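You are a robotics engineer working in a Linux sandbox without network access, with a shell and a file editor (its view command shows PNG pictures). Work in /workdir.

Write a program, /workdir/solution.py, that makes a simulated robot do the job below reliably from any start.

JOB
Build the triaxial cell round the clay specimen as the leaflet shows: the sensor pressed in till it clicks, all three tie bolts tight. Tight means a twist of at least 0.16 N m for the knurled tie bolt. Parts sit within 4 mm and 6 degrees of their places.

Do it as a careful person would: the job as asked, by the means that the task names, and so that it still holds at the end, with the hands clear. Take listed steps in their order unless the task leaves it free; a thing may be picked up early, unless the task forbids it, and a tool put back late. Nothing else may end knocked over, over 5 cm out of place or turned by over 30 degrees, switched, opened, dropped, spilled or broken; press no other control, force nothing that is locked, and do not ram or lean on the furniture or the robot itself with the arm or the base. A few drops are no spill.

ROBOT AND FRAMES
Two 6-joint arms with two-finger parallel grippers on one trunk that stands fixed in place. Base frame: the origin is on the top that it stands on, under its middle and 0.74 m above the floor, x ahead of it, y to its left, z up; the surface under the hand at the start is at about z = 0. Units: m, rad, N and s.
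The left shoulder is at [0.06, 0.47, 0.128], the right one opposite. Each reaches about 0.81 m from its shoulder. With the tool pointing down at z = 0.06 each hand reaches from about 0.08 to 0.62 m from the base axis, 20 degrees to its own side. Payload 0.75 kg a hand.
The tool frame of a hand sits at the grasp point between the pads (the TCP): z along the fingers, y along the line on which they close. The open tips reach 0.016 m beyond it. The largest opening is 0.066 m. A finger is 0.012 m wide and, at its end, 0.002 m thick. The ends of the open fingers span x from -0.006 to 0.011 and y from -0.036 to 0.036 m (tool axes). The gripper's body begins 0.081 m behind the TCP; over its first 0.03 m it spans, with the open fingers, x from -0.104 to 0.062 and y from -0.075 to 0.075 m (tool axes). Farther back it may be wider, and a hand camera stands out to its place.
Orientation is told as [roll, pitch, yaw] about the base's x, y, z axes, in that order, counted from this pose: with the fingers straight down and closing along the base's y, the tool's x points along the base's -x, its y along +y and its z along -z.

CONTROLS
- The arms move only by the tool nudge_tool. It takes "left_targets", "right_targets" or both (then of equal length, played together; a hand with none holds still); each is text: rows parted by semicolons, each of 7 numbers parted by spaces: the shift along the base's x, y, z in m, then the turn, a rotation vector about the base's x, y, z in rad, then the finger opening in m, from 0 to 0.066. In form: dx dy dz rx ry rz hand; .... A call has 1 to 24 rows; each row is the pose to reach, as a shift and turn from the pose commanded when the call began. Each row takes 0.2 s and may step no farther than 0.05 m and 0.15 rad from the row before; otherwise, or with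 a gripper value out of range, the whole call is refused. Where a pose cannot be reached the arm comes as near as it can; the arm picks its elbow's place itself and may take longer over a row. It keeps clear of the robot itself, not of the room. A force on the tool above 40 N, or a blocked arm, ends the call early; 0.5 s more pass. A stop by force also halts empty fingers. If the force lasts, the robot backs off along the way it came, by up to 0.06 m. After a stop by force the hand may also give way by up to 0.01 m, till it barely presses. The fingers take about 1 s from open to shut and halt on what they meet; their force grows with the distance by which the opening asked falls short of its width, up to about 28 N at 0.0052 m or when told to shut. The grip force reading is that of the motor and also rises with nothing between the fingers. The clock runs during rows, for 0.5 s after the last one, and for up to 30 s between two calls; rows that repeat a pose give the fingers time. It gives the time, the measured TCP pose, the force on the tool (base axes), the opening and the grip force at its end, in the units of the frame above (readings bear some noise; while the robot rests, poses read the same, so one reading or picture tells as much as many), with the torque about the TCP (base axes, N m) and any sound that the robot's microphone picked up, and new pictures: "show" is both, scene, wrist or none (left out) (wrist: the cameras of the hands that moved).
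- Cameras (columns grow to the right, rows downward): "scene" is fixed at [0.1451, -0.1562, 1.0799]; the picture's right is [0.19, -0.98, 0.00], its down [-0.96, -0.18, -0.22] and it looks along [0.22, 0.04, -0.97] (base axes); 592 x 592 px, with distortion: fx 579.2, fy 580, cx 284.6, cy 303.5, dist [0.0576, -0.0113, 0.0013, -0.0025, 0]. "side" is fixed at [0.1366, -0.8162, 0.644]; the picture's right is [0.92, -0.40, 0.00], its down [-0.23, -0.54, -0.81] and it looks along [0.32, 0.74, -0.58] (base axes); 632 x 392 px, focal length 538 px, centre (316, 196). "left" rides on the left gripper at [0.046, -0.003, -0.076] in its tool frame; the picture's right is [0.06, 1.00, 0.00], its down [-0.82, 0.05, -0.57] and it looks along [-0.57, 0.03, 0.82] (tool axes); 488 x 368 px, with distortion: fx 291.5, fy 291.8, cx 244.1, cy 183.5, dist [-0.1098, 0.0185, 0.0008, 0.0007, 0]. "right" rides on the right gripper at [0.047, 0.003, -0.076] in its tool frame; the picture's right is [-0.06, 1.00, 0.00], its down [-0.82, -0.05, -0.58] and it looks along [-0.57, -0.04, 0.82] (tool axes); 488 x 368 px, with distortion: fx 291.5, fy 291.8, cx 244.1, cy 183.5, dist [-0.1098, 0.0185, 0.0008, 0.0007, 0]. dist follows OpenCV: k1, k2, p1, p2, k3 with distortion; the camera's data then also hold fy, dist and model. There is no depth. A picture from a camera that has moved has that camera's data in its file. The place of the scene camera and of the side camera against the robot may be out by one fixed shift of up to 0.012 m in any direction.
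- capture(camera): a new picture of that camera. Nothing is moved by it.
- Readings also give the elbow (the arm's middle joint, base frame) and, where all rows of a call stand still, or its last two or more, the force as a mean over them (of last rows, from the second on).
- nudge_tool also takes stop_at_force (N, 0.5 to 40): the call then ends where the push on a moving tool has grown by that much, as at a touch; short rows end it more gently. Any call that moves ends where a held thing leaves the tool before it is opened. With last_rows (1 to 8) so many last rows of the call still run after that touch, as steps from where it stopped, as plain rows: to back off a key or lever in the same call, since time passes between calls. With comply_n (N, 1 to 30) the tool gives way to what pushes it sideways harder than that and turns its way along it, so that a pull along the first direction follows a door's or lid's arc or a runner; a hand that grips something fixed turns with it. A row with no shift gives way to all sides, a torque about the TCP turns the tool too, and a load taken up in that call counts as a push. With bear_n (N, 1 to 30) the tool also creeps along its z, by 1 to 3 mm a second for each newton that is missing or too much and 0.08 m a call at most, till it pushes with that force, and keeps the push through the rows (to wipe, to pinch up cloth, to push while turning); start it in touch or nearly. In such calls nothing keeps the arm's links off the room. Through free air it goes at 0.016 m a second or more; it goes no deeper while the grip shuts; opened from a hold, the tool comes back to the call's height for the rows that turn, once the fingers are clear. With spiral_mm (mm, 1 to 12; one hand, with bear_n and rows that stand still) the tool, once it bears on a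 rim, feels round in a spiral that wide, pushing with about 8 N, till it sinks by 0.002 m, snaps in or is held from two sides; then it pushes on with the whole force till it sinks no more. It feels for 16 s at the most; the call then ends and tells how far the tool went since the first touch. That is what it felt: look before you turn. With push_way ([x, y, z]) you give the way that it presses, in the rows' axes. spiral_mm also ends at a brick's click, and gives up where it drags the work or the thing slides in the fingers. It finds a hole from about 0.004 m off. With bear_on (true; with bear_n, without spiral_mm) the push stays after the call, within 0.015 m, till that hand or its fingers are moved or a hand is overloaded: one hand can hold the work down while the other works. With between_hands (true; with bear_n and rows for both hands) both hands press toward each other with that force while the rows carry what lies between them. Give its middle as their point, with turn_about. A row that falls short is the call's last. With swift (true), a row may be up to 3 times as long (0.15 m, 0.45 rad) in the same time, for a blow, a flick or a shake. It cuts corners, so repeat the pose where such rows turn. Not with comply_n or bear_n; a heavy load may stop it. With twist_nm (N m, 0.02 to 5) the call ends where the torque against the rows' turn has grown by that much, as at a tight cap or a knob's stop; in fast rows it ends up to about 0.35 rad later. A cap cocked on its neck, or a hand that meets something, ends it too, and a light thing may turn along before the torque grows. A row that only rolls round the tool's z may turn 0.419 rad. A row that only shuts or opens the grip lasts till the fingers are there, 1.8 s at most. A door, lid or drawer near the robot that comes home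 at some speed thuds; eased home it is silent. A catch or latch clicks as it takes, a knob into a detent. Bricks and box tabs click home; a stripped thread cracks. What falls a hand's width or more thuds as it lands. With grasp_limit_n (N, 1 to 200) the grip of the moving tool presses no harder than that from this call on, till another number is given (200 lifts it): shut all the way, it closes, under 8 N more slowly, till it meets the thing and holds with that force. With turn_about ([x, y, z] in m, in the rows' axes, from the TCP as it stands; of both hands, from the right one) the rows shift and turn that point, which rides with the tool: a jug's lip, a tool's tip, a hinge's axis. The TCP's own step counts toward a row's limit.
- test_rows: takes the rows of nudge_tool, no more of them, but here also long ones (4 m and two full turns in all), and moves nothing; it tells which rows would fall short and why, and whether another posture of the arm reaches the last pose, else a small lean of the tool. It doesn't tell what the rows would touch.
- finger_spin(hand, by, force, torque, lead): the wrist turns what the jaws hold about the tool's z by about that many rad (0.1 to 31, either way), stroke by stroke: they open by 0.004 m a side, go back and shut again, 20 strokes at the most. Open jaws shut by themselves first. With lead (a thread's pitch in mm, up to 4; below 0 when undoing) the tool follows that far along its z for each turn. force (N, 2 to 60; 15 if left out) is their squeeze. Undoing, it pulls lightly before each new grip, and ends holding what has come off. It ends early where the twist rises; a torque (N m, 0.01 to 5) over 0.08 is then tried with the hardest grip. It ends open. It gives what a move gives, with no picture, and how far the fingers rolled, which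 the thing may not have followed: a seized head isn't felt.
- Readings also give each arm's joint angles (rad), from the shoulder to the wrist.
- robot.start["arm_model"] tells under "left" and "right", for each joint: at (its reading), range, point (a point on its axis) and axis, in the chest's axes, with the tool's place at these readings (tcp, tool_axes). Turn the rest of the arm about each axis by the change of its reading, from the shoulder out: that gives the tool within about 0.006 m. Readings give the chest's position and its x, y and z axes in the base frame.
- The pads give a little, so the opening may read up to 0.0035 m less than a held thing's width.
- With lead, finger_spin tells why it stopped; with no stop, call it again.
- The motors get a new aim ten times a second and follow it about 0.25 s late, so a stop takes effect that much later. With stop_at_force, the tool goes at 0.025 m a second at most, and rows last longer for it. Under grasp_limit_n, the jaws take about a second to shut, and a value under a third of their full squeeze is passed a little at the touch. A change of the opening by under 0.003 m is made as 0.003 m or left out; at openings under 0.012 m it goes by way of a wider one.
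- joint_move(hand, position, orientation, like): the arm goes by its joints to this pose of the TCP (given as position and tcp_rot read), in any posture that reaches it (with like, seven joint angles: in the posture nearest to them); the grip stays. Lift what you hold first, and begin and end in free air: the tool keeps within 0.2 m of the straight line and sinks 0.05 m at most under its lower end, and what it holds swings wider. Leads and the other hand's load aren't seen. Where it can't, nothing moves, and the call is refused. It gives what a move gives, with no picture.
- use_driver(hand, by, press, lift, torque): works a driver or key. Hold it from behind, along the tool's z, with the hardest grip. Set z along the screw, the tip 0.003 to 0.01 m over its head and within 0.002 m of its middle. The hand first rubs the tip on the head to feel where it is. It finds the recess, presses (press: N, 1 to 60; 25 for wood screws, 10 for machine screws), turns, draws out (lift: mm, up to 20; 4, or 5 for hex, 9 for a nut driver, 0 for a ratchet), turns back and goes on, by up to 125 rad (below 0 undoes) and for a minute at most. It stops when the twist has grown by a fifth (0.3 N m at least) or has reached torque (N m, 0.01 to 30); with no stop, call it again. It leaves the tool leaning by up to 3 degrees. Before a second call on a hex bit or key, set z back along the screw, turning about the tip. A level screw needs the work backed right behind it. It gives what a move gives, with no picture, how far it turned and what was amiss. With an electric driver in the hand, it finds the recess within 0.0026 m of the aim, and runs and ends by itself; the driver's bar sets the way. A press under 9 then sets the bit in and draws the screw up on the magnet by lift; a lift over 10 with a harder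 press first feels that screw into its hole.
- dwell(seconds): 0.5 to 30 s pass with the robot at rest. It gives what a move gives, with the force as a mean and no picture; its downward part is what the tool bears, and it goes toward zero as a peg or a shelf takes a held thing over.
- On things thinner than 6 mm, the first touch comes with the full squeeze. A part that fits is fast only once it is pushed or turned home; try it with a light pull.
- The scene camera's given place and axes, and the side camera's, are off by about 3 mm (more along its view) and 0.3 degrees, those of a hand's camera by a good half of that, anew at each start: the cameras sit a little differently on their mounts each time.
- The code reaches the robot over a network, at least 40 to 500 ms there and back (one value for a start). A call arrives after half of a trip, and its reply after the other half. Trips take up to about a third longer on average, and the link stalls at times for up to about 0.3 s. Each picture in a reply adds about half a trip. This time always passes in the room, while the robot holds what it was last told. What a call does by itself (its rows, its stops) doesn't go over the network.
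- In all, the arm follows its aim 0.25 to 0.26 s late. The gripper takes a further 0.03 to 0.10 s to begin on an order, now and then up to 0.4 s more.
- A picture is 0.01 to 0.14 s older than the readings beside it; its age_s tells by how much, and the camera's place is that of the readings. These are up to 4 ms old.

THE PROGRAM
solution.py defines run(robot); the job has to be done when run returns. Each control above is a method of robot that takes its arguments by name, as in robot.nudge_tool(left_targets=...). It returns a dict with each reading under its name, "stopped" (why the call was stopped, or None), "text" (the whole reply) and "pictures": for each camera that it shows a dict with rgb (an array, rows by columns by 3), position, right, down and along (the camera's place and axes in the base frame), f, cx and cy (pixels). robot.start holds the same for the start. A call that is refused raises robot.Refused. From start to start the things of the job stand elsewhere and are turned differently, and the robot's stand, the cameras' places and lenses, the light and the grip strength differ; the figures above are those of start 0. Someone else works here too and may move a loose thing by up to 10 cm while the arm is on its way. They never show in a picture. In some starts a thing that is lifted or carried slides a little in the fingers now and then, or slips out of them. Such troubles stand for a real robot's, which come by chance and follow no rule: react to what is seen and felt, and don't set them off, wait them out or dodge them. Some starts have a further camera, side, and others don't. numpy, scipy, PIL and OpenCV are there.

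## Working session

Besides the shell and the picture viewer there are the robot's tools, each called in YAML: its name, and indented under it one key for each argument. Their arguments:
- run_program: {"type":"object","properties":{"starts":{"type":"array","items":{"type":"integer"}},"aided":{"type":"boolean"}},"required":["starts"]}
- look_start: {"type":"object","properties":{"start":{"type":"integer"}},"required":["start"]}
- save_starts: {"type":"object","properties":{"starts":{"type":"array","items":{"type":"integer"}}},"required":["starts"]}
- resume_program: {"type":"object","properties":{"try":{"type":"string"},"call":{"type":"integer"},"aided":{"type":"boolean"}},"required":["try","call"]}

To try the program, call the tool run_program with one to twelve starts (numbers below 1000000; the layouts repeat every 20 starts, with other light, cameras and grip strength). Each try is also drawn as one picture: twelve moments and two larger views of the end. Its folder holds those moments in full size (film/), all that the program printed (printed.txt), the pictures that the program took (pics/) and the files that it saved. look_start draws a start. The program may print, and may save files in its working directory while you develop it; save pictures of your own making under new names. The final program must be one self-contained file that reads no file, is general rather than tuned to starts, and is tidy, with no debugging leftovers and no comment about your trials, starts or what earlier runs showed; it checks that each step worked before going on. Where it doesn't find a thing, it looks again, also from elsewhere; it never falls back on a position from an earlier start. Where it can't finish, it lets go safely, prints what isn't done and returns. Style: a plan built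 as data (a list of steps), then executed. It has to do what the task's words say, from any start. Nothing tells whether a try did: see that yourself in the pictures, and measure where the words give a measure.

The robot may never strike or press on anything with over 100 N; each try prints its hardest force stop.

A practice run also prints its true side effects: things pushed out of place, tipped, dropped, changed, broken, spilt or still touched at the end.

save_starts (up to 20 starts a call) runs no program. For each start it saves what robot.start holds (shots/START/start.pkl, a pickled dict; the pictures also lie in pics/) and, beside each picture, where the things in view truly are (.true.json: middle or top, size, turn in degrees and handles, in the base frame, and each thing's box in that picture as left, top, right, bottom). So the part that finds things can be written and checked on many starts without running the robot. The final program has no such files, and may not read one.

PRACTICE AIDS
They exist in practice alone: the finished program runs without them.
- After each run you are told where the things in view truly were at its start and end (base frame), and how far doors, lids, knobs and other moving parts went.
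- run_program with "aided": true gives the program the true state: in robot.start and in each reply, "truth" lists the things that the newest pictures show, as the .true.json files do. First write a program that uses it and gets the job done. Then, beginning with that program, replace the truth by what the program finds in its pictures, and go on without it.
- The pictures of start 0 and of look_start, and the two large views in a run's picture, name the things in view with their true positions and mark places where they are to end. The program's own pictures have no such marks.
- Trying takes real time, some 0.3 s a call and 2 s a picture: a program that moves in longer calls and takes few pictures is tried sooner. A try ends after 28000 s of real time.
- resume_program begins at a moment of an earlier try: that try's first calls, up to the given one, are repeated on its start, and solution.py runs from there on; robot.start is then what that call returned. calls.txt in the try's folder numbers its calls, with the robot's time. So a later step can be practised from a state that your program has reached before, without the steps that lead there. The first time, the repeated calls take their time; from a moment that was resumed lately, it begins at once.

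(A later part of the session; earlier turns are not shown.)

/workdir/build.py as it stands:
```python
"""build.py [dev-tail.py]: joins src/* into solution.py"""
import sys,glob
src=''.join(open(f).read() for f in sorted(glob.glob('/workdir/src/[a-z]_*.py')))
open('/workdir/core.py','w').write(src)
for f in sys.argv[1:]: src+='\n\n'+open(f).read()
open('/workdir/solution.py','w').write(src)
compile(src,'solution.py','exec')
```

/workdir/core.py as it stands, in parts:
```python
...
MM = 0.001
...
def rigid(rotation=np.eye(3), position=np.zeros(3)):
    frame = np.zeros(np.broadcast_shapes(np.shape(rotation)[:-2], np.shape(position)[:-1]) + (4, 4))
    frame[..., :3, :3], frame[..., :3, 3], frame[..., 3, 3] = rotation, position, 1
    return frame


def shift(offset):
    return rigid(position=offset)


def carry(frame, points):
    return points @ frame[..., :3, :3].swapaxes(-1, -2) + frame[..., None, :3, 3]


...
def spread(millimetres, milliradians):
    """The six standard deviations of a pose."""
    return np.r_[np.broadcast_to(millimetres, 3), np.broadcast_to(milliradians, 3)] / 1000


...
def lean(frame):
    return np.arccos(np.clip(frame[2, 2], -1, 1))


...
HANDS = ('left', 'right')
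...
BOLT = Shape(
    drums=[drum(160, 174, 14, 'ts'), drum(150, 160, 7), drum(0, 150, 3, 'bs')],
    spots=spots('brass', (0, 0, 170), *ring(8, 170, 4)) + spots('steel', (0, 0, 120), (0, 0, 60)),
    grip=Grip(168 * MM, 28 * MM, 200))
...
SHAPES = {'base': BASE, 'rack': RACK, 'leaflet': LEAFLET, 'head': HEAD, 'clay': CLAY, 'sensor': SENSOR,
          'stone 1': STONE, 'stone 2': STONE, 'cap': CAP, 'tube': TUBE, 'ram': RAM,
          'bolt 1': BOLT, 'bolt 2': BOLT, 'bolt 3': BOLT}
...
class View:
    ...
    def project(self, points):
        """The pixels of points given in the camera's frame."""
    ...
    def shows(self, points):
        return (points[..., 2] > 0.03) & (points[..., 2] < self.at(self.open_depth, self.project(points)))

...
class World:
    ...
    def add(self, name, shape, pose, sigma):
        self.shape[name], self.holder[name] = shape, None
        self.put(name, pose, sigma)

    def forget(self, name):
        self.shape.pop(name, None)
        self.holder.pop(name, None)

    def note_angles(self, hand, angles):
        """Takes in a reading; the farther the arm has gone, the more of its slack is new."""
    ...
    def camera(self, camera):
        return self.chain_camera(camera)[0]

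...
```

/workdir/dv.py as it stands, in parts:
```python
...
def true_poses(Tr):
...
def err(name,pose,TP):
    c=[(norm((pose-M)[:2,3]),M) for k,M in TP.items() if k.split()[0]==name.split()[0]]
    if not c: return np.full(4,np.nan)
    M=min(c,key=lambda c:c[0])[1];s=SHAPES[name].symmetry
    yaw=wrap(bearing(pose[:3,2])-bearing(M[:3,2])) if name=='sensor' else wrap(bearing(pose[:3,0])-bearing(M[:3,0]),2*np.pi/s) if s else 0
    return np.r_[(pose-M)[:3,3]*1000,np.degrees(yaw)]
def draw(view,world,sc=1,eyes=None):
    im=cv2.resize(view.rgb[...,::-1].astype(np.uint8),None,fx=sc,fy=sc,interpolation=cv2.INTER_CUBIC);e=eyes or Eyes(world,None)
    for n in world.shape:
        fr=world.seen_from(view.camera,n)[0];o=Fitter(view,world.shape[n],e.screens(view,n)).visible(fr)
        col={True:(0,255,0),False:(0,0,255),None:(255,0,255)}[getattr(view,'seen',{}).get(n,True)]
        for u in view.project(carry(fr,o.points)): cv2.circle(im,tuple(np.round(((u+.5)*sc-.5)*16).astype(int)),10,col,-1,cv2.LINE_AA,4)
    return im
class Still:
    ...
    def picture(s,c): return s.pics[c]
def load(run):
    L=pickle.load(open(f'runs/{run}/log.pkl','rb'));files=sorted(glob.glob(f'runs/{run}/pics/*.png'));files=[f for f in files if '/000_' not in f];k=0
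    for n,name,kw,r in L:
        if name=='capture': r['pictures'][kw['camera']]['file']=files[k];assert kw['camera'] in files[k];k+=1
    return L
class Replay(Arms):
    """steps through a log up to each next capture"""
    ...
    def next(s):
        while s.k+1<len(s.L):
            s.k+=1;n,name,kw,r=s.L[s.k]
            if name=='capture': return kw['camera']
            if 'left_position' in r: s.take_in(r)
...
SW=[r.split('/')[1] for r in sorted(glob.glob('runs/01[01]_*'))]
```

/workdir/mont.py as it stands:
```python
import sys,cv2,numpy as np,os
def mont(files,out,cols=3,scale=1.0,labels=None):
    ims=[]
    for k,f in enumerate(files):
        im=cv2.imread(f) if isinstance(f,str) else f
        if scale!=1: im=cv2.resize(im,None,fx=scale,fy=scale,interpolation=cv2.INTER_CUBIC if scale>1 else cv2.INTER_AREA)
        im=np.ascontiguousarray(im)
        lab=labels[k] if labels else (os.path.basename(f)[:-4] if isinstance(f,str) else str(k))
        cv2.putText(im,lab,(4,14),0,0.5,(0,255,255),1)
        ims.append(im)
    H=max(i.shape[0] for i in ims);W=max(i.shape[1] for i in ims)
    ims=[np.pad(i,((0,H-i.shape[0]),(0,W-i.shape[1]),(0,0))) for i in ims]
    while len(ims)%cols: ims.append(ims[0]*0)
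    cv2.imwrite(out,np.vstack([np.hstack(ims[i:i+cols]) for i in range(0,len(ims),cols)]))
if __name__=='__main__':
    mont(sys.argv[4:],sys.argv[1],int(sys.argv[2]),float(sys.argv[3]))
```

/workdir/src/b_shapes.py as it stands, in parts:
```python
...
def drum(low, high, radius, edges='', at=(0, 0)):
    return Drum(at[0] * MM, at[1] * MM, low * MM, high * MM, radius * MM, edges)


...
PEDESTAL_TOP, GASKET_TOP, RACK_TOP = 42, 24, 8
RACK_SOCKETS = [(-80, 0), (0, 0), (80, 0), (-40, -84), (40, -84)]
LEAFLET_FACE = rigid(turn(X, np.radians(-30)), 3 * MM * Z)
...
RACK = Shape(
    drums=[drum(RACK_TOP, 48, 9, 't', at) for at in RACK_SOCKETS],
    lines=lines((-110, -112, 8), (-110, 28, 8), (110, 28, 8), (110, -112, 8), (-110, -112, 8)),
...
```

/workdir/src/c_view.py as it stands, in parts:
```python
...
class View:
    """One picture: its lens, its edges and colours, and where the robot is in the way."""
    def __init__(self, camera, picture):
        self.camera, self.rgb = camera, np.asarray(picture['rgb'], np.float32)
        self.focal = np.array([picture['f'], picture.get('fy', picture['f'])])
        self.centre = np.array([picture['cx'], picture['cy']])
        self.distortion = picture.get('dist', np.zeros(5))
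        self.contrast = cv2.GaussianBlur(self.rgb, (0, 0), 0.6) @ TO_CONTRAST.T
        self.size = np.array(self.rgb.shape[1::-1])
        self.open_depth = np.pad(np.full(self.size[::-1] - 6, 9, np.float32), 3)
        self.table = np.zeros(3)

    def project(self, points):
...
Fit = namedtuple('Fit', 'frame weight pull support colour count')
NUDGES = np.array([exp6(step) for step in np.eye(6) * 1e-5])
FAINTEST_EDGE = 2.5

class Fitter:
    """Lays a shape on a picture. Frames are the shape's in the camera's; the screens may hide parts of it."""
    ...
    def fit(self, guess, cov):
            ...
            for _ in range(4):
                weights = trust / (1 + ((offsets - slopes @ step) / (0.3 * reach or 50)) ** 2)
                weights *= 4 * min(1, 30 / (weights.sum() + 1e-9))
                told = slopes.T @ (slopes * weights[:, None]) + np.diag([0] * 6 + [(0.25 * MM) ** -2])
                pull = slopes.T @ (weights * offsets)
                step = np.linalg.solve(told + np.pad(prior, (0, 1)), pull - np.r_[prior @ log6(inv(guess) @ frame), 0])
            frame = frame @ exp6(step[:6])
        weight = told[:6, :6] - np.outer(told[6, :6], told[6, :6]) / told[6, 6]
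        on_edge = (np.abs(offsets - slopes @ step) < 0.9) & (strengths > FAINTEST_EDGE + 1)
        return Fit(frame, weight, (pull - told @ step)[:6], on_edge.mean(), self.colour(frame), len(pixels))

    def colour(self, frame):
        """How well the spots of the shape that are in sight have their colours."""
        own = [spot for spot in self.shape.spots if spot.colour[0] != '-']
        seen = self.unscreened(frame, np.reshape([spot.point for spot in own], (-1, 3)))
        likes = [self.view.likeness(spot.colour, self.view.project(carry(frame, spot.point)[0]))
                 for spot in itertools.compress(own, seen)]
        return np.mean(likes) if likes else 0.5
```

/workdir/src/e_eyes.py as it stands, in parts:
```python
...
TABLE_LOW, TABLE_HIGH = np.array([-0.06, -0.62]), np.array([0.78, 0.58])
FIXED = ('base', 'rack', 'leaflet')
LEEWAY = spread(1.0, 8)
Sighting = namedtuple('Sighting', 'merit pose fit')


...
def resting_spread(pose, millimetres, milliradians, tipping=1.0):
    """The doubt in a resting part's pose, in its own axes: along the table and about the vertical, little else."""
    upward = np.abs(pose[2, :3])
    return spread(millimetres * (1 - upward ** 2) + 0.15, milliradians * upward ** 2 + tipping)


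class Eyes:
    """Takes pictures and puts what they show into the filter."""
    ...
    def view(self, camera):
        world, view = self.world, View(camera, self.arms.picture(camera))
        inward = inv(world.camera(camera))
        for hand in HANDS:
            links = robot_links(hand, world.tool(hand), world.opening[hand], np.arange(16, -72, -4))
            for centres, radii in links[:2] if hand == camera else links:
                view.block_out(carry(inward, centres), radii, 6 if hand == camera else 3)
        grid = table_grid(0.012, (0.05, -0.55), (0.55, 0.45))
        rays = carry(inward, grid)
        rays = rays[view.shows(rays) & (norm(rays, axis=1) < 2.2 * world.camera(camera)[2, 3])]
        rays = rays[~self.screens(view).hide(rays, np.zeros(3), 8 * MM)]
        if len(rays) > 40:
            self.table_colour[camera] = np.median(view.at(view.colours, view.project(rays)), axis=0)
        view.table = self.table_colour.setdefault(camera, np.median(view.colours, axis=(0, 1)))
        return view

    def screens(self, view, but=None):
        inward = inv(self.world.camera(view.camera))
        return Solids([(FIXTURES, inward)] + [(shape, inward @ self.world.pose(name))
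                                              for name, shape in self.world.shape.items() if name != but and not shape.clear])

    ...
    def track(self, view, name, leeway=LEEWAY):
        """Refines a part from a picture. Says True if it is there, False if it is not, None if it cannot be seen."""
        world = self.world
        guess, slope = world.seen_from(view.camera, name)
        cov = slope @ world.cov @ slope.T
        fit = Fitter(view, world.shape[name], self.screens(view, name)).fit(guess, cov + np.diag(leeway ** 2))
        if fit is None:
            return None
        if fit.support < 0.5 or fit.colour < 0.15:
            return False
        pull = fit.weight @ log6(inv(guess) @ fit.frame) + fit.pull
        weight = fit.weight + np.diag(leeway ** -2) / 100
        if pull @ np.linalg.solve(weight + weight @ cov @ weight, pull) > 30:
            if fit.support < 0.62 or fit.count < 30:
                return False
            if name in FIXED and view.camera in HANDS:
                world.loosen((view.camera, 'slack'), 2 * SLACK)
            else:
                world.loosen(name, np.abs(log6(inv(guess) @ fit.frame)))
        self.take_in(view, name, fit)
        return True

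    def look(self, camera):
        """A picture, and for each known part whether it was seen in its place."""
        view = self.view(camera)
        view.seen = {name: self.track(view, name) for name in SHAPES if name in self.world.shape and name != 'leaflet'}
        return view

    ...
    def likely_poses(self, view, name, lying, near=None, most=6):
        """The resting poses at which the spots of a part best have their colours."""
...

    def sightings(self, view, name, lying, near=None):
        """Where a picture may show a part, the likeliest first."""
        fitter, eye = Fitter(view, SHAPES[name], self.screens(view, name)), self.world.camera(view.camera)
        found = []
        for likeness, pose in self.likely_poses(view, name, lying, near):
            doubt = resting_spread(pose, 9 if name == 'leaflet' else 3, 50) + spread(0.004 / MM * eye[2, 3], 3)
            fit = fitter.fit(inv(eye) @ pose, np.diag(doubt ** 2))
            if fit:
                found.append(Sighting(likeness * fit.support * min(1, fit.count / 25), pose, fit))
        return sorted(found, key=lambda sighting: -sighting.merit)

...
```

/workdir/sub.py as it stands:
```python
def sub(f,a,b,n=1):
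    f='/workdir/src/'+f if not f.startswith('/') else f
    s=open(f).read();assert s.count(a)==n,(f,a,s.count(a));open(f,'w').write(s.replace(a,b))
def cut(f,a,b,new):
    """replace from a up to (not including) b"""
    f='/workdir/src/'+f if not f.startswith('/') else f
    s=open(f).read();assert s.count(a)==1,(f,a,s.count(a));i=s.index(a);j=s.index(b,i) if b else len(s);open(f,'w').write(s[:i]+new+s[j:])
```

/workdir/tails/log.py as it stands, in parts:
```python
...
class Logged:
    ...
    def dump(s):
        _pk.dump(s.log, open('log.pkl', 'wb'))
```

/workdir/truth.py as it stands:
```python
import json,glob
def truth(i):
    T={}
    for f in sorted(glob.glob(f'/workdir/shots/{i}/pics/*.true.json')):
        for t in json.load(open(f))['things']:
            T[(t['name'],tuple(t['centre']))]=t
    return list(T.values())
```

View /workdir/v/a.png

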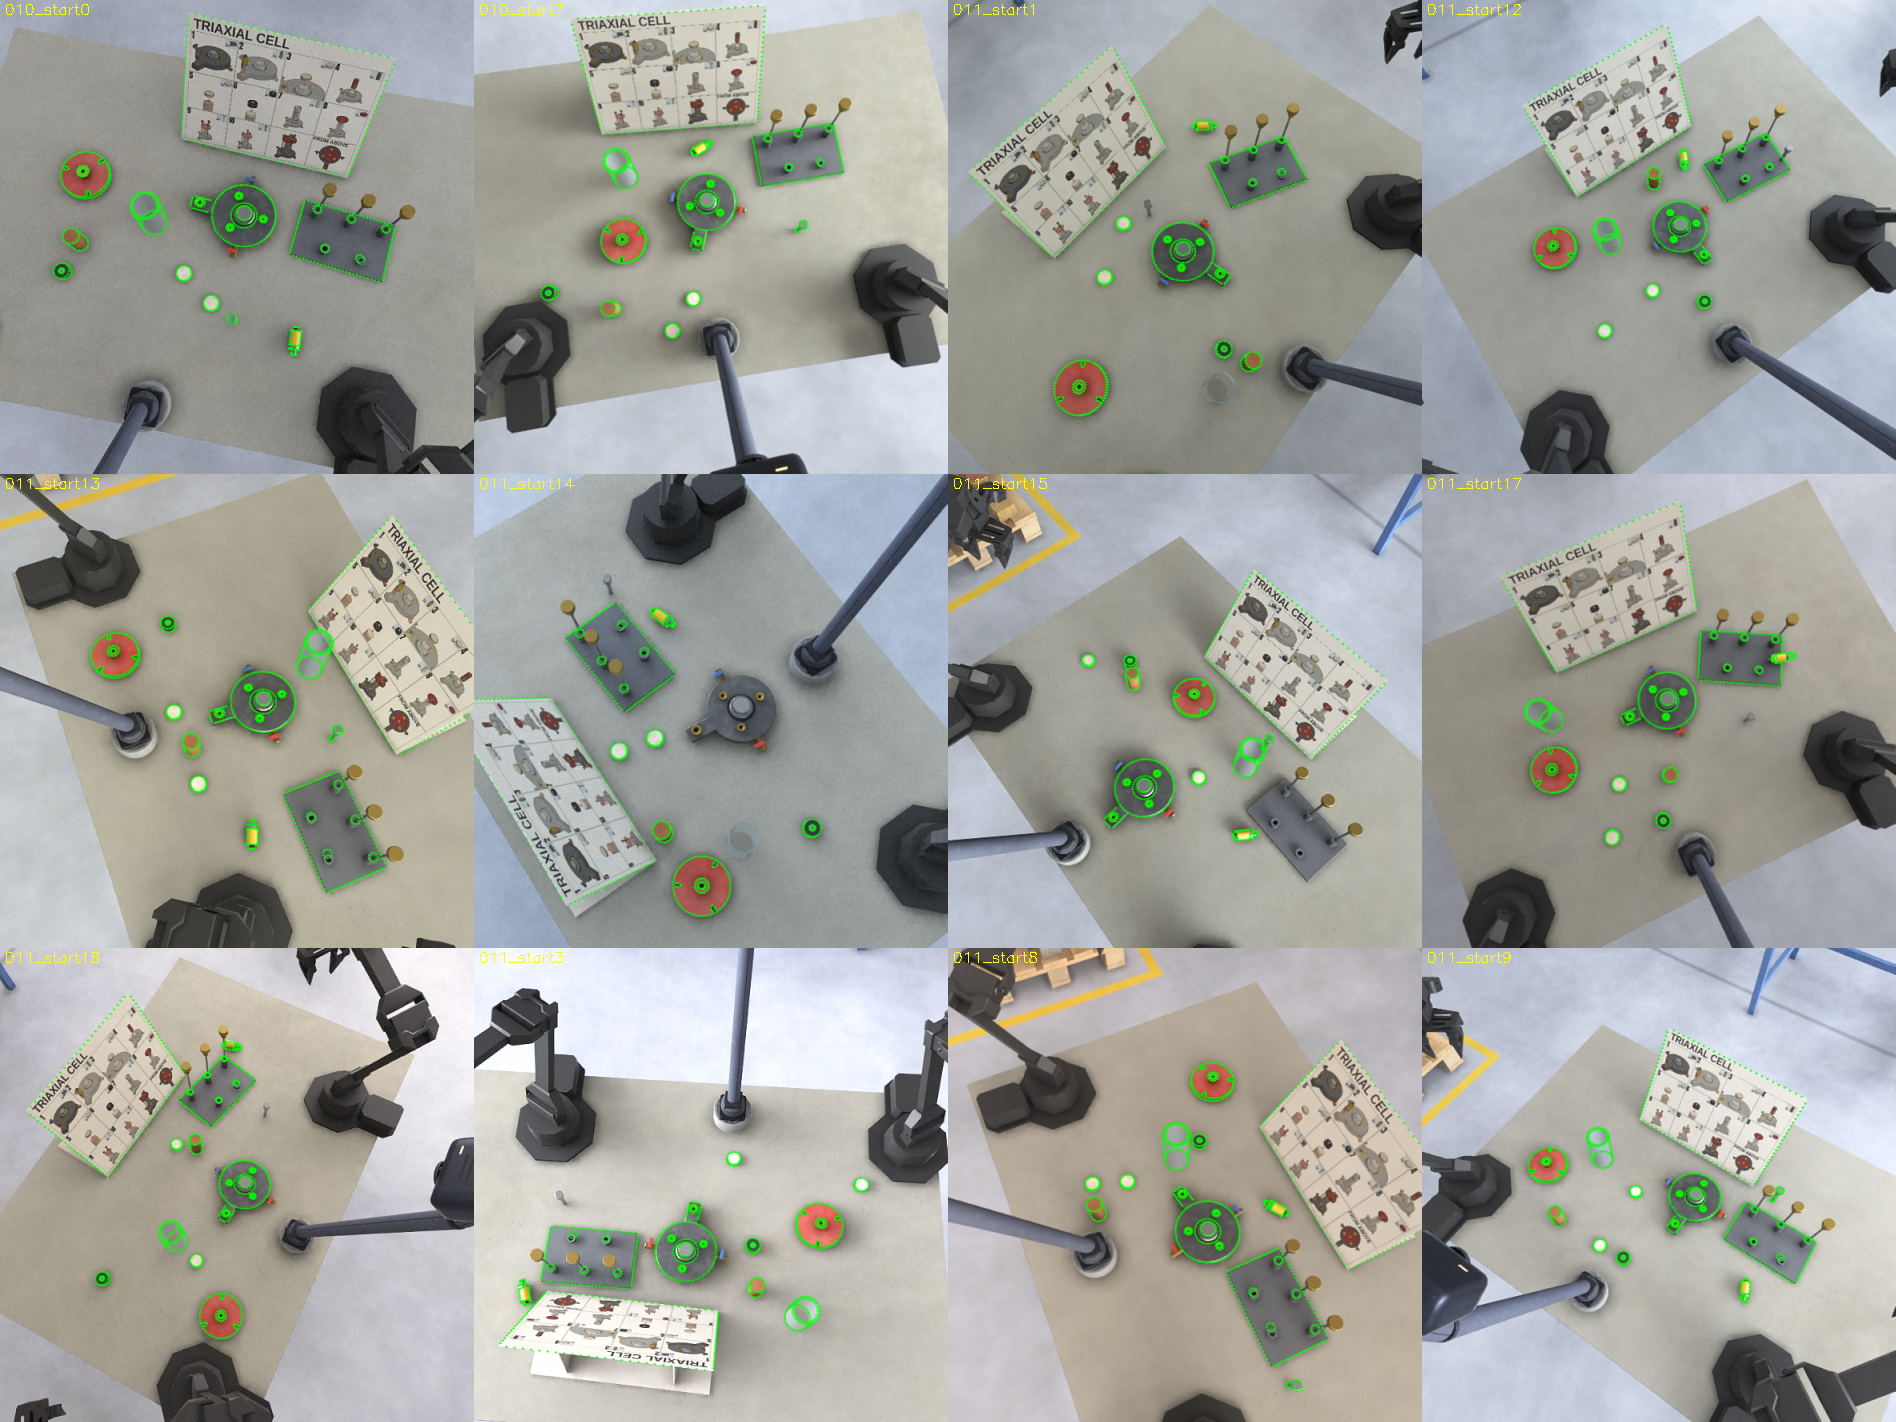

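```bash
cd /workdir && python3 - <<'E'
from sub import *
sub('e_eyes.py','''        world, view = self.world, View(camera, self.arms.picture(camera))
        inward''','''        world, view = self.world, View(camera, self.arms.picture(camera))
        view.angles = world.angles.get(camera)
        inward''')
sub('c_view.py','''        self.table = np.zeros(3)
''','''        self.table, self.angles, self.seen = np.zeros(3), None, {}
''')
sub('e_eyes.py',"Sighting = namedtuple('Sighting', 'merit pose fit')\n","")
cut('e_eyes.py','    def sightings(',None,'''    def recall(self, views):
        """Goes through pictures, setting the arm back in the filter to where it was for each."""
        now = dict(self.world.angles)
        for view in views:
            if view.camera in HANDS:
                self.world.note_angles(view.camera, view.angles)
            yield view
        for hand in HANDS:
            self.world.note_angles(hand, now[hand])

    def evidence(self, view, name, pose):
        """How much a picture speaks for a part resting about there, or against it; and the pose that fits."""
        eye = self.world.camera(view.camera)
        doubt = resting_spread(pose, 9 if name == 'leaflet' else 3, 50) + spread(3 * eye[2, 3], 3)
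        fit = Fitter(view, SHAPES[name], self.screens(view, name)).fit(inv(eye) @ pose, np.diag(doubt ** 2))
        if fit is None:
            return 0, pose
        foot = carry(eye @ fit.frame @ inv(pose), pose[:3, 3])[0]
        foot = eye[:3, 3] + (foot - eye[:3, 3]) * (pose[2, 3] - eye[2, 3]) / (foot[2] - eye[2, 3])
        return (fit.support * np.sqrt(fit.colour) - 0.45) * min(1, fit.count / 25), rigid(pose[:3, :3], foot)

    def find(self, name, views, ways, near=None):
        """Looks for a part, upright or lying as the ways allow, and enters it anew if the pictures agree on a place."""
        candidates, poses = [], []
        for view in self.recall(views):
            for lying in ways:
                for likeness, pose in self.likely_poses(view, name, lying, near):
                    evidence, pose = self.evidence(view, name, pose)
                    candidates.append((likeness * (evidence + 0.45), pose))
        for _, pose in sorted(candidates, key=lambda candidate: -candidate[0]):
            if len(poses) < 2 * len(views) - 1 and all(norm((pose - other)[:3, 3]) > 6 * MM for other in poses):
                poses.append(pose)
        poses = poses[:8]
        sums = np.sum([[self.evidence(view, name, pose)[0] for pose in poses] for view in self.recall(views)], axis=0)
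        self.sums = sums, poses
        if not poses or sums.max() < 0.15:
            return False
        pose = poses[sums.argmax()]
        turning = 100 if SHAPES[name].symmetry or lean(pose) > 1 else 0
        self.world.add(name, SHAPES[name], pose, resting_spread(pose, 12 if len(views) == 1 else 4, turning))
        return any([self.track(view, name) for view in self.recall(views)]) or self.world.forget(name)
''')
E
python3 build.py; cat > t.py <<'E'
from dv import *
import sys
for run in SW[int(sys.argv[1])::int(sys.argv[2])]:
    a=Replay(run);w=a.world;e=Eyes(w,a);a.next();V=[e.view('scene')];TP=true_poses(truth(int(run.split('t')[-1])));t=time.time();o=[]
    for n in ['leaflet','base','rack','head','clay','sensor','stone 1','stone 2','cap']:
        if not e.find(n,V,[n=='sensor']): o.append('MISS '+n)
        if n=='rack' and n in w.shape:
            for k in range(3): w.add(f'bolt {k+1}',BOLT,w.pose('rack')@shift([.08*(k-1),0,.008]),spread([5,5,.3],[10,10,0]))
    t1=time.time()
    while (c:=a.next()): V.append(e.look(c))
    t2=time.time()
    for n in ['tube','ram']:
        ok=e.find(n,V,[False]);o.append('%s %s'%(n,' '.join('%.1f%s'%(s,'*'*int(norm(err(n,p,TP)[:2])<15)) for s,p in sorted(zip(*e.sums),key=lambda x:-x[0])[:4])))
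    print(run,'%.0f %.0f %.0fs'%(t1-t,t2-t1,time.time()-t2),o)
    print('   ',' '.join('%s+%d-%d'%(n[:2]+n[-1],sum(v.seen.get(n) is True for v in V),sum(v.seen.get(n) is False for v in V)) for n in w.shape))
    print('   ',' '.join('%s(%.0f %.0f %.0f)'%(n[:2],*err(n,w.pose(n),TP)[[0,1,3]]) for n in w.shape))
    mont([draw(v,w,1,e) for v in e.recall(V)],f'v/{run}.png',4,1)
    pickle.dump((w,[(v.camera,v.angles) for v in V]),open(f'v/{run}.pkl','wb'))
E
(python3 t.py 0 2 > v/o1.txt 2>&1 & python3 t.py 1 2 > v/o2.txt 2>&1; wait); cat v/o1.txt v/o2.txt
```

```text
010_start0 8 1 6s ['tube 1.5* 1.4* -2.1 -2.9', 'ram 1.4* -0.1 -0.2 -0.4']
    let+0-0 bae+10-0 rak+10-0 bo1+7-0 bo2+3-0 bo3+2-0 hed+6-0 cly+5-0 ser+3-0 st1+6-1 st2+6-0 cap+3-0 tue+0-0 ram+0-0
    le(nan nan nan) ba(5 -5 -0) ra(7 -4 0) bo(6 -5 0) bo(5 -5 0) bo(7 -7 0) he(6 -5 0) cl(7 -6 0) se(6 -6 0) st(6 -5 0) st(6 -5 0) ca(6 -7 0) tu(5 -6 0) ra(6 -6 0)
011_start1 8 1 5s ['tube 0.5* -0.5 -1.0 -1.6', 'ram 1.9* -0.4 -0.5 -0.6']
    let+0-0 bae+11-0 rak+8-0 bo1+5-0 bo2+4-0 bo3+3-0 hed+5-0 cly+4-0 ser+6-0 st1+7-0 st2+6-0 cap+5-0 tue+0-0 ram+0-0
    le(nan nan nan) ba(9 -1 0) ra(9 -1 -0) bo(8 0 0) bo(8 0 0) bo(9 -1 0) he(8 -2 0) cl(9 -1 0) se(9 -1 -2) st(8 -1 0) st(9 -1 0) ca(9 -1 0) tu(9 -2 0) ra(9 -1 0)
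011_start13 8 1 6s ['tube 1.3* 1.3* 1.3* 0.6', 'ram 1.8* 0.0 0.0 -0.4']
    let+0-0 bae+12-0 rak+6-0 bo1+5-0 bo2+3-0 bo3+2-0 hed+4-0 cly+6-0 ser+4-0 st1+4-0 st2+7-0 cap+5-0 tue+0-0 ram+0-0
    le(4 13 -0) ba(-7 3 -0) ra(-7 2 0) bo(-8 2 0) bo(-7 2 0) bo(-7 1 0) he(-9 4 0) cl(-7 3 0) se(-8 0 -0) st(-7 2 0) st(-8 3 0) ca(-9 5 0) tu(-6 4 0) ra(-5 3 0)
011_start15 8 1 6s ['tube 0.3* -0.2 -1.5 -1.5', 'ram 0.6* 0.2 -0.4 -0.6']
    let+0-0 bae+11-1 rak+4-3 bo1+5-0 bo2+6-0 bo3+4-0 hed+8-0 cly+7-0 ser+7-1 st1+5-0 st2+7-0 cap+2-0 tue+0-0 ram+0-0
    le(nan nan nan) ba(-2 -1 -1) ra(nan nan nan) bo(-6 4 0) bo(-5 5 0) bo(-7 5 0) he(-2 -0 0) cl(-2 -0 0) se(-4 2 -0) st(-2 0 0) st(-4 0 0) ca(-3 1 0) tu(-3 1 0) ra(-5 2 0)
011_start18 8 1 7s ['tube 1.3* 1.3* 1.3* -0.2', 'ram 1.7* 0.0 -0.7 -0.7']
    let+0-0 bae+12-0 rak+8-0 bo1+5-0 bo2+4-1 bo3+4-0 hed+5-0 cly+9-1 ser+2-1 st1+6-0 st2+6-0 cap+6-0 tue+0-0 ram+0-0
    le(12 4 1) ba(7 3 0) ra(9 7 1) bo(8 6 0) bo(11 6 0) bo(11 5 0) he(4 2 1) cl(8 7 0) se(11 10 7) st(5 3 0) st(9 6 0) ca(4 4 0) tu(5 4 0) ra(9 3 0)
011_start8 7 1 5s ['MISS rack', 'tube 0.4* -0.0 -0.3 -0.4', 'ram 0.9* -0.5 -0.7 -1.1']
    let+0-0 bae+11-0 hed+6-0 cly+5-0 ser+8-0 st1+5-0 st2+5-0 cap+7-1 tue+0-0 ram+0-0
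    le(5 -12 -0) ba(3 -11 -0) he(5 -10 -0) cl(2 -9 0) se(3 -12 -0) st(4 -10 0) st(3 -9 0) ca(4 -10 0) tu(5 -11 0) ra(1 -7 0)
010_start7 8 1 5s ['MISS sensor', 'tube 0.6* 0.6* 0.1 -1.6', 'ram 1.0* 0.0 0.0 0.0']
    let+0-0 bae+12-0 rak+7-4 bo1+4-2 bo2+5-1 bo3+3-1 hed+9-0 cly+4-0 st1+6-0 st2+1-1 cap+3-0 tue+0-0 ram+0-0
    le(-0 3 0) ba(-2 0 -0) ra(-3 6 -0) bo(1 -4 0) bo(-3 5 0) bo(1 -8 0) he(-4 1 0) cl(-3 -0 0) st(-2 4 0) st(-3 -1 0) ca(-4 1 0) tu(-4 2 0) ra(-1 2 0)
011_start12 9 1 5s ['tube 1.2* 1.0* -1.9 -2.5', 'ram 1.2* 1.1 1.0 0.3']
    let+0-0 bae+11-1 rak+9-0 bo1+7-1 bo2+4-0 bo3+2-0 hed+7-0 cly+8-0 ser+7-0 st1+4-0 st2+5-2 cap+6-0 tue+0-0 ram+0-0
    le(nan nan nan) ba(4 4 -0) ra(4 5 0) bo(6 4 0) bo(4 5 0) bo(5 3 0) he(3 4 0) cl(5 4 0) se(5 5 0) st(4 3 0) st(4 4 0) ca(4 5 0) tu(3 5 0) ra(8 -1 0)
011_start14 8 1 5s ['tube 1.0 1.0 1.0 1.0', 'ram 0.6 0.0 -0.5 -0.9']
    let+0-0 bae+12-0 rak+8-1 bo1+5-0 bo2+6-0 bo3+5-0 hed+5-0 cly+4-0 ser+5-0 st1+5-0 st2+7-0 cap+5-0 tue+0-0 ram+0-0
    le(16 -1 -0) ba(19 0 0) ra(17 2 -0) bo(15 1 0) bo(15 1 0) bo(15 1 0) he(19 1 0) cl(19 1 0) se(16 2 -0) st(18 1 0) st(16 2 0) ca(19 2 0) tu(18 2 0) ra(17 1 0)
011_start17 9 1 5s ['MISS sensor', 'tube 1.3* 1.2* 0.9 0.0', 'ram 1.1* -0.3 -0.4 -0.4']
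    let+0-0 bae+12-0 rak+10-0 bo1+7-0 bo2+6-0 bo3+2-1 hed+7-0 cly+7-0 st1+3-0 st2+4-0 cap+4-0 tue+0-0 ram+0-0
    le(11 0 0) ba(7 0 0) ra(8 1 0) bo(7 2 0) bo(7 1 0) bo(9 -1 0) he(6 0 1) cl(7 1 0) st(7 0 0) st(7 0 0) ca(7 -0 0) tu(6 -0 0) ra(9 1 0)
011_start3 9 2 6s ['tube 0.2* -0.4 -0.8 -0.8', 'ram 0.9* -0.0 -0.2 -0.8']
    let+0-0 bae+12-0 rak+6-5 bo1+8-0 bo2+6-0 bo3+4-0 hed+6-0 cly+9-0 ser+2-1 st1+6-0 st2+3-0 cap+5-0 tue+0-0 ram+0-0
    le(-7 7 -0) ba(-6 7 0) ra(-6 9 -0) bo(-5 11 0) bo(-5 9 0) bo(-7 8 0) he(-6 8 0) cl(-6 9 0) se(-6 8 -2) st(-6 8 0) st(-7 8 0) ca(-6 7 0) tu(-6 7 0) ra(-6 8 0)
011_start9 9 1 6s ['tube 0.9* 0.9* 0.9* -1.4', 'ram 1.7* 0.0 0.0 0.0']
    let+0-0 bae+12-0 rak+6-5 bo1+7-1 bo2+5-0 bo3+4-0 hed+3-0 cly+3-0 ser+3-0 st1+2-1 st2+6-1 cap+6-0 tue+0-0 ram+0-0
    le(-6 3 1) ba(-9 4 -0) ra(-11 5 0) bo(-10 5 0) bo(-10 4 0) bo(-10 4 0) he(-9 3 -0) cl(-10 4 0) se(-9 4 0) st(-9 4 0) st(-9 4 0) ca(-10 3 0) tu(-10 4 0) ra(-9 5 0)
```

View /workdir/v/010_start7.png

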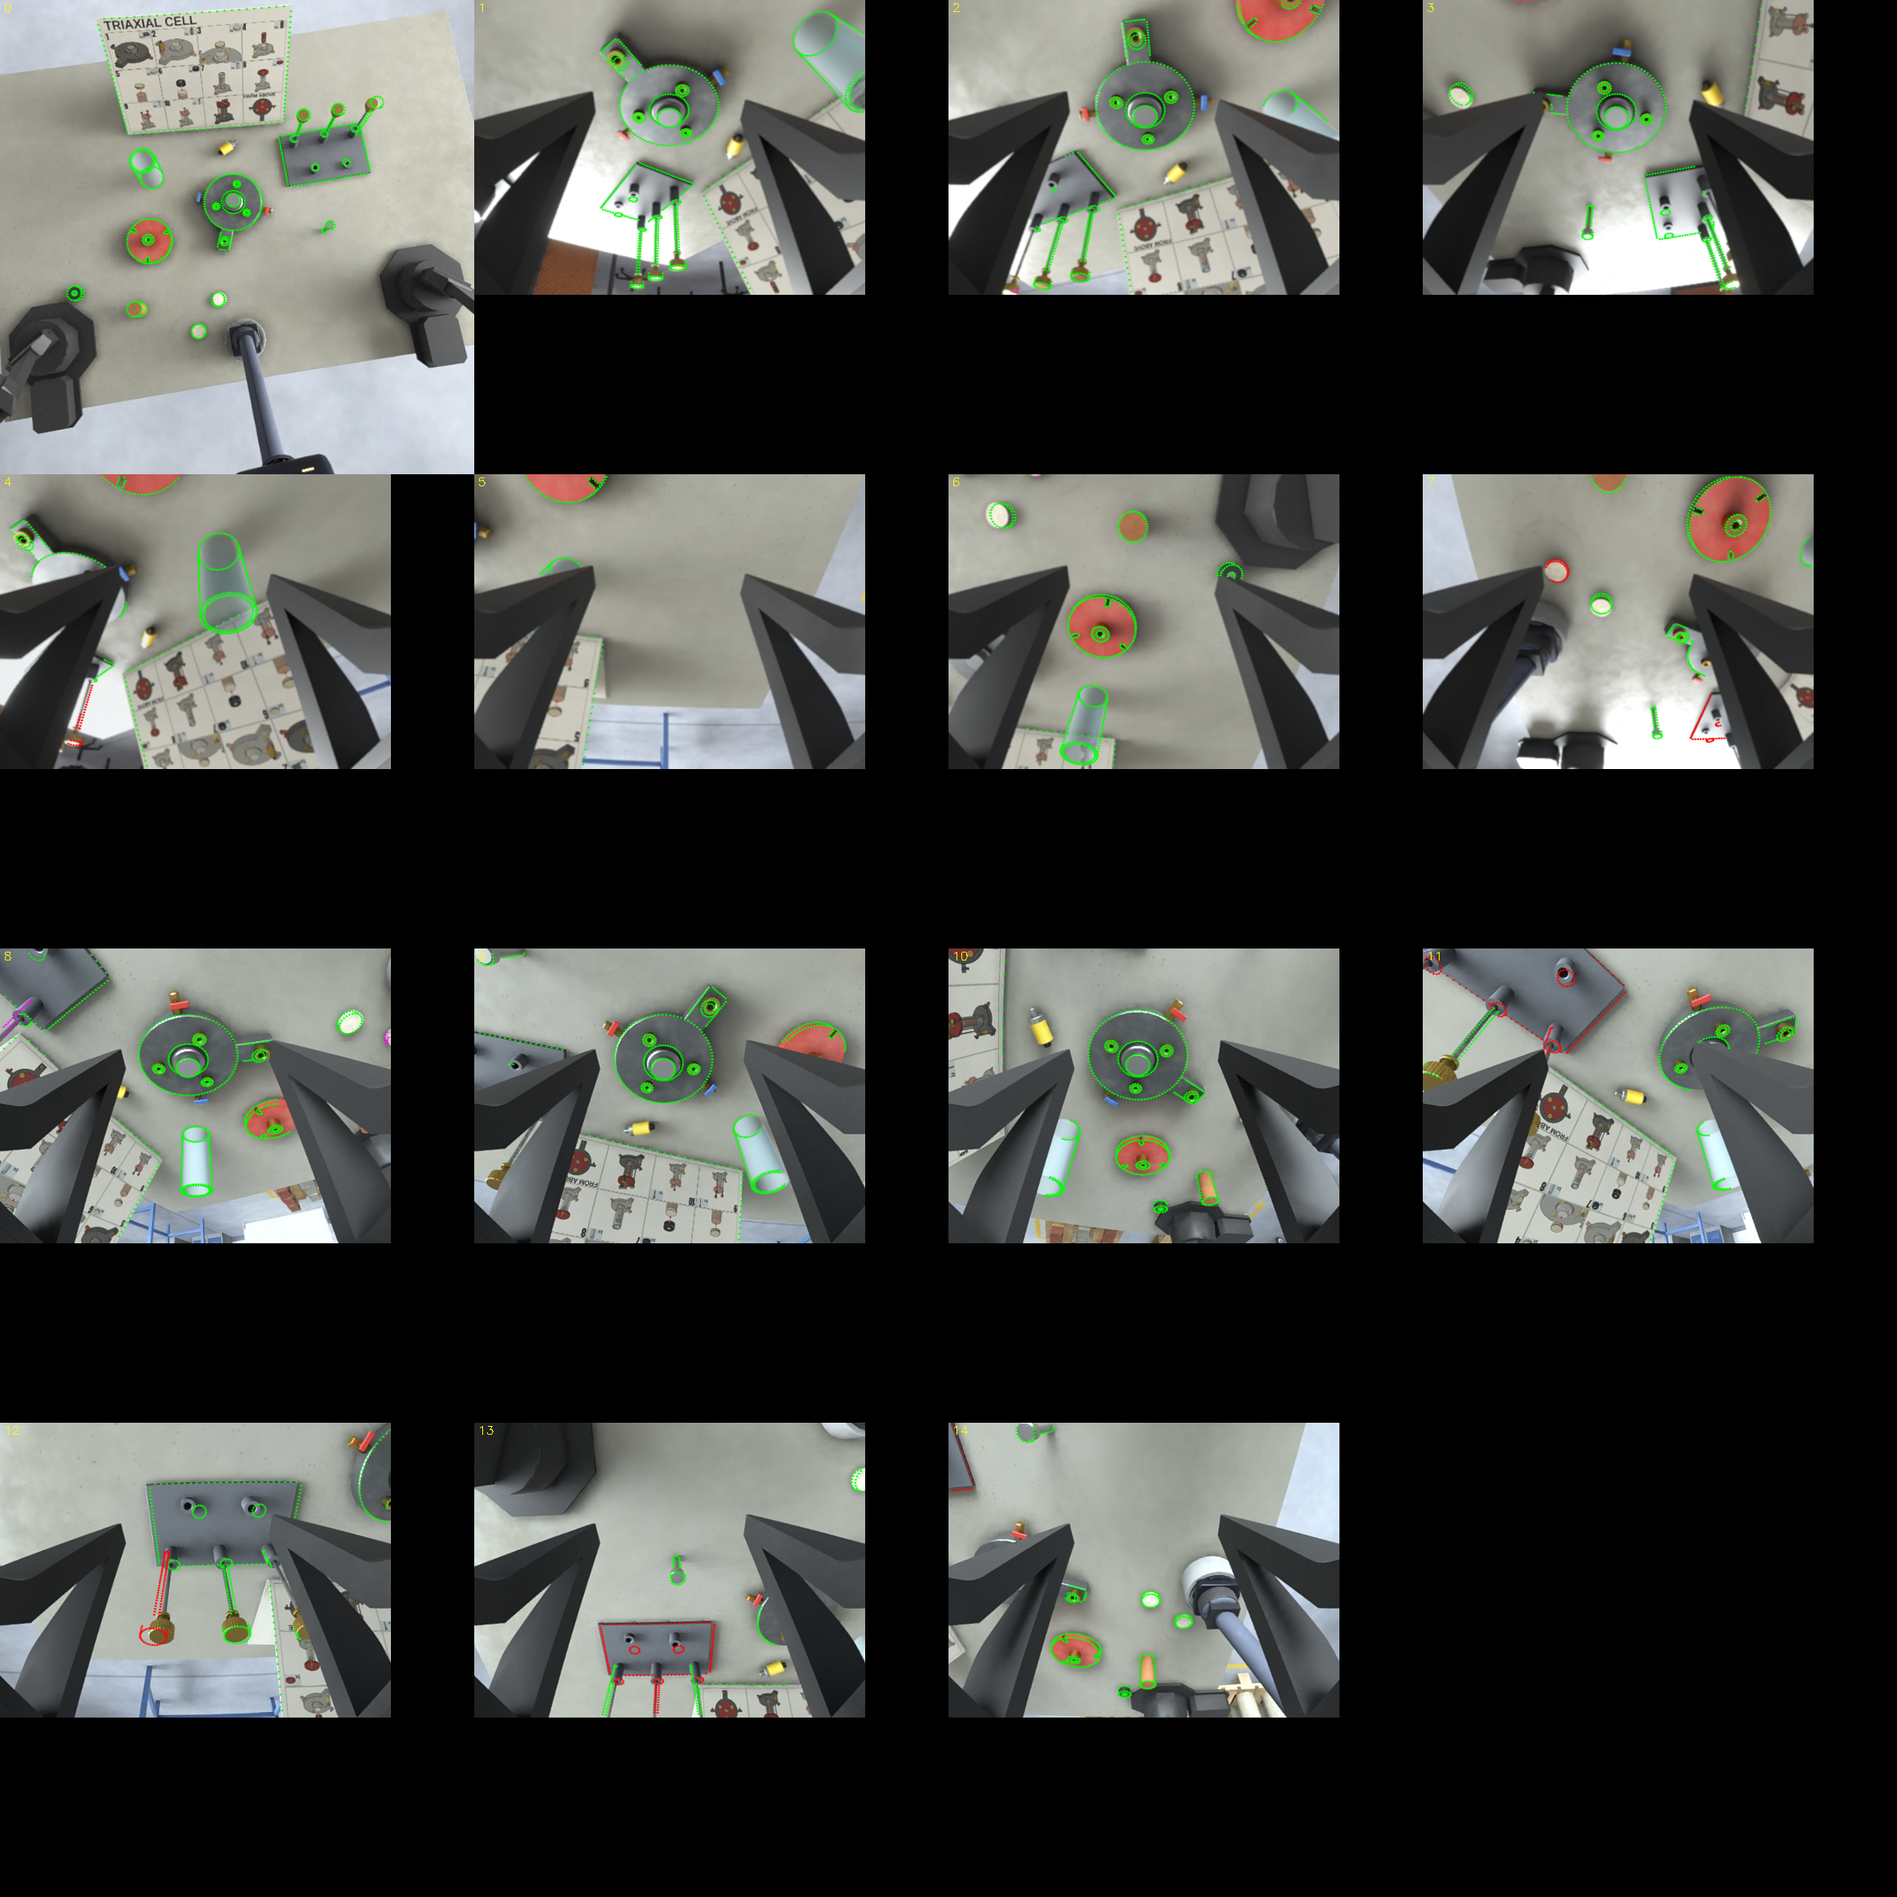

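```bash
cd /workdir && python3 - <<'E'
from sub import *
sub('b_shapes.py',"RACK_SOCKETS = [(-80, 0), (0, 0), (80, 0), (-40, -84), (40, -84)]","BOLT_SOCKETS, EMPTY_SOCKETS = [(-80, 0), (0, 0), (80, 0)], [(-42, -84), (42, -84)]")
sub('b_shapes.py',"drums=[drum(RACK_TOP, 48, 9, 't', at) for at in RACK_SOCKETS],","drums=[drum(RACK_TOP, 48, 9, 't', at) for at in BOLT_SOCKETS] + [drum(RACK_TOP, 34, 10, '', at) for at in EMPTY_SOCKETS],")
sub('c_view.py','''        on_edge = (''','''        pixel = norm(frame[:3, 3]) / self.view.focal[0]
        floor = np.repeat([pixel, pixel / edges.points.std(0).max()], 3) * EDGE_BIAS
        soften = inv(np.eye(6) + weight * floor ** 2)
        on_edge = (''')
sub('c_view.py',"return Fit(frame, weight, (pull - told @ step)[:6], on_edge.mean(), self.colour(frame), len(pixels))","return Fit(frame, soften @ weight, soften @ (pull - told @ step)[:6], on_edge.mean(), self.colour(frame), len(pixels))")
sub('c_view.py',"FAINTEST_EDGE = 2.5","FAINTEST_EDGE, EDGE_BIAS = 2.5, 0.2")
sub('e_eyes.py','''        cov = slope @ world.cov @ slope.T
''','''        if view.camera in HANDS and norm(guess[:3, 3]) > FARTHEST_SIGHT:
            return None
        cov = slope @ world.cov @ slope.T
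''')
sub('e_eyes.py',"LEEWAY = spread(1.0, 8)","LEEWAY, FARTHEST_SIGHT = spread(1.0, 8), 0.58")
sub('e_eyes.py',"FIXED = ('base', 'rack', 'leaflet')","SCENERY = ('rack', 'leaflet')")
sub('e_eyes.py',"if name in FIXED and view","if name == 'base' and view")
sub('e_eyes.py',"if name in self.world.shape and name != 'leaflet'}","if name in self.world.shape and name not in SCENERY}")
sub('e_eyes.py',"        if fit is None:\n            return 0, pose","        if fit is None or view.camera in HANDS and norm(fit.frame[:3, 3]) > FARTHEST_SIGHT:\n            return 0, pose")
sub('/workdir/t.py',"[10,10,0]))\n","[10,10,0]));e.track(V[0],f'bolt {k+1}')\n")
sub('/workdir/t.py',"o.append('MISS '+n)","o.append('MISS '+n+str(e.sums[0].round(2)*100))")
cut('/workdir/t.py',"    print('   ',' '.join('%s+","    mont(","""    print('   ',' '.join('%s+%d-%d'%(n[:2]+n[-1],sum(v.seen.get(n) is True for v in V),k) for n in w.shape if (k:=sum(v.seen.get(n) is False for v in V))),'|',rel(w,TP))
""")
E
cat >> dv.py <<'E'
def rel(w,TP,thr=1.2):
    N=[n for n in w.shape if n not in SCENERY];E=np.array([err(n,w.pose(n),TP) for n in N]);P=np.array([w.pose(n)[:2,3]*1000 for n in N]);ok=np.isfinite(E[:,0])&(norm(E[:,:2]-np.nanmedian(E[:,:2],0),axis=1)<12)
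    A=np.zeros((len(N),2,3));A[:,0,0]=A[:,1,1]=1;A[:,0,2]=-P[:,1];A[:,1,2]=P[:,0];x=np.linalg.lstsq(A[ok].reshape(-1,3),E[ok,:2].ravel(),rcond=None)[0];R=E[:,:2]-A@x
    return 'rms %.2f '%np.sqrt((R[ok]**2).mean())+' '.join('%s(%.0f %.0f)'%(n,*r) for n,r in zip(N,R) if not norm(r)<thr*1.4)+' yaw '+' '.join('%s %.1f'%(n[:2],e[3]-np.degrees(x[2])) for n,e in zip(N,E) if n in('base','head','sensor'))
E
python3 build.py; (python3 t.py 0 2 > v/o1.txt 2>&1 & python3 t.py 1 2 > v/o2.txt 2>&1; wait); cat v/o1.txt v/o2.txt
```

```text
010_start0 8 1 7s ['tube 1.3* -2.9 -2.9 -3.0', 'ram 1.5* -0.1 -0.2 -0.4']
     | rms 0.55  yaw ba -0.1 he 0.2 se 0.2
011_start1 9 1 6s ['tube 0.5* 0.0 -0.9 -0.9', 'ram 1.6* 0.0 -0.2 -0.4']
     | rms 0.60 bolt 1(-1 1) yaw ba 0.4 he 0.2 se -1.9
011_start13 8 1 6s ['tube 1.1* 1.0* 1.0* -2.0', 'ram 1.8* -0.4 -0.4 -0.7']
     | rms 1.19 bolt 2(1 -2) bolt 3(-0 -2) head(-1 1) sensor(-0 -2) cap(-1 2) tube(2 2) ram(2 0) yaw ba -0.2 he -0.1 se -0.4
011_start15 8 1 5s ['tube 0.4* -0.5 -0.5 -0.6', 'ram 0.7* 0.0 0.0 0.0']
    bae+11-1 | rms 0.74  yaw ba -0.4 he 0.2 se -0.2
011_start18 9 1 6s ['tube 1.2* -1.2 -1.4 -1.5', 'ram 1.5* -0.7 -0.8 -0.9']
     | rms 1.48 sensor(-1 6) yaw ba 0.1 he 0.5 se 8.5
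011_start8 8 1 5s ['tube 0.6* 0.0 0.0 0.0', 'ram 0.3* 0.0 -0.2 -0.3']
     | rms 1.06 bolt 3(-1 1) ram(1 3) yaw ba 0.4 he -0.0 se 0.7
010_start7 8 1 5s ['MISS sensor[15.]', 'tube 0.6* -0.4 -0.4 -0.4', 'ram 1.1* 0.0 -0.3 -0.4']
    st2+1-1 | rms 0.51  yaw ba -0.6 he -0.1
011_start12 10 1 6s ['tube 1.2* -0.8 -0.8 -0.9', 'ram 0.4 0.0 -0.2 -0.2']
    bae+11-1 | rms 0.49  yaw ba -0.1 he -0.1 se 0.5
011_start14 8 1 6s ['tube 0.7* 0.7 0.7* 0.4', 'ram 0.3 -0.7 -0.9 -1.0']
     | rms 0.65 bolt 2(-2 -0) yaw ba 0.1 he 0.4 se -0.2
011_start17 10 1 5s ['MISS sensor[-10.]', 'tube 1.0* 1.0* 0.9* 0.4', 'ram 1.0* 0.0 -0.2 -0.3']
    bo3+0-1 | rms 0.82 bolt 3(-1 3) yaw ba 0.0 he 0.4
011_start3 9 1 6s ['tube 0.6* 0.4 0.0 -3.0', 'ram 0.3* -0.2 -0.5 -0.5']
     | rms 0.67  yaw ba 0.4 he 0.3 se -2.2
011_start9 9 1 5s ['tube 0.9* 0.9 0.7 0.1', 'ram 1.6* 0.0 0.0 0.0']
    st1+2-1 st2+5-1 | rms 0.54  yaw ba -0.3 he -0.1 se 0.7
```

```bash
cd /workdir && cat > t2.py <<'E'
from dv import *
import sys
ims=[];lab=[]
for run,n in [('011_start12','ram'),('011_start14','ram'),('011_start3','ram'),('011_start17','sensor'),('010_start7','sensor'),('011_start18','sensor')]:
    w,VA=pickle.load(open(f'v/{run}.pkl','rb'));a=Replay(run);a.world=w;e=Eyes(w,a);TP=true_poses(truth(int(run.split('t')[-1])))
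    off=np.median([err(k,w.pose(k),TP)[:2] for k in w.shape if k.startswith(('bolt','base'))],0)/1000
    pose=shift([*off,0])@TP[n];w.forget(n);k=0
    while (c:=a.next()):
        v=e.view(c);P=carry(inv(w.camera(c))@pose,np.array([[0,0,.04 if n=='ram' else 0]]))
        if v.shows(P)[0] and (c=='scene' or norm(P)<.58) and k<4:
            u=v.project(P)[0];ev=e.evidence(v,n,pose)[0];lk=e.likely_poses(v,n,n=='sensor');r=[i for i,(l,p) in enumerate(lk) if norm((p-pose)[:2,3])<.008]
            im=cv2.getRectSubPix(v.rgb[...,::-1].astype(np.uint8),(90,90),tuple(map(float,u)));ims.append(im);lab.append('%s %s ev%.2f rank%s'%(run[9:],c[0],ev,r));k+=1
mont(ims,'v/a.png',7,2.4,lab)
E
python3 t2.py
```

```text
(no output)
```

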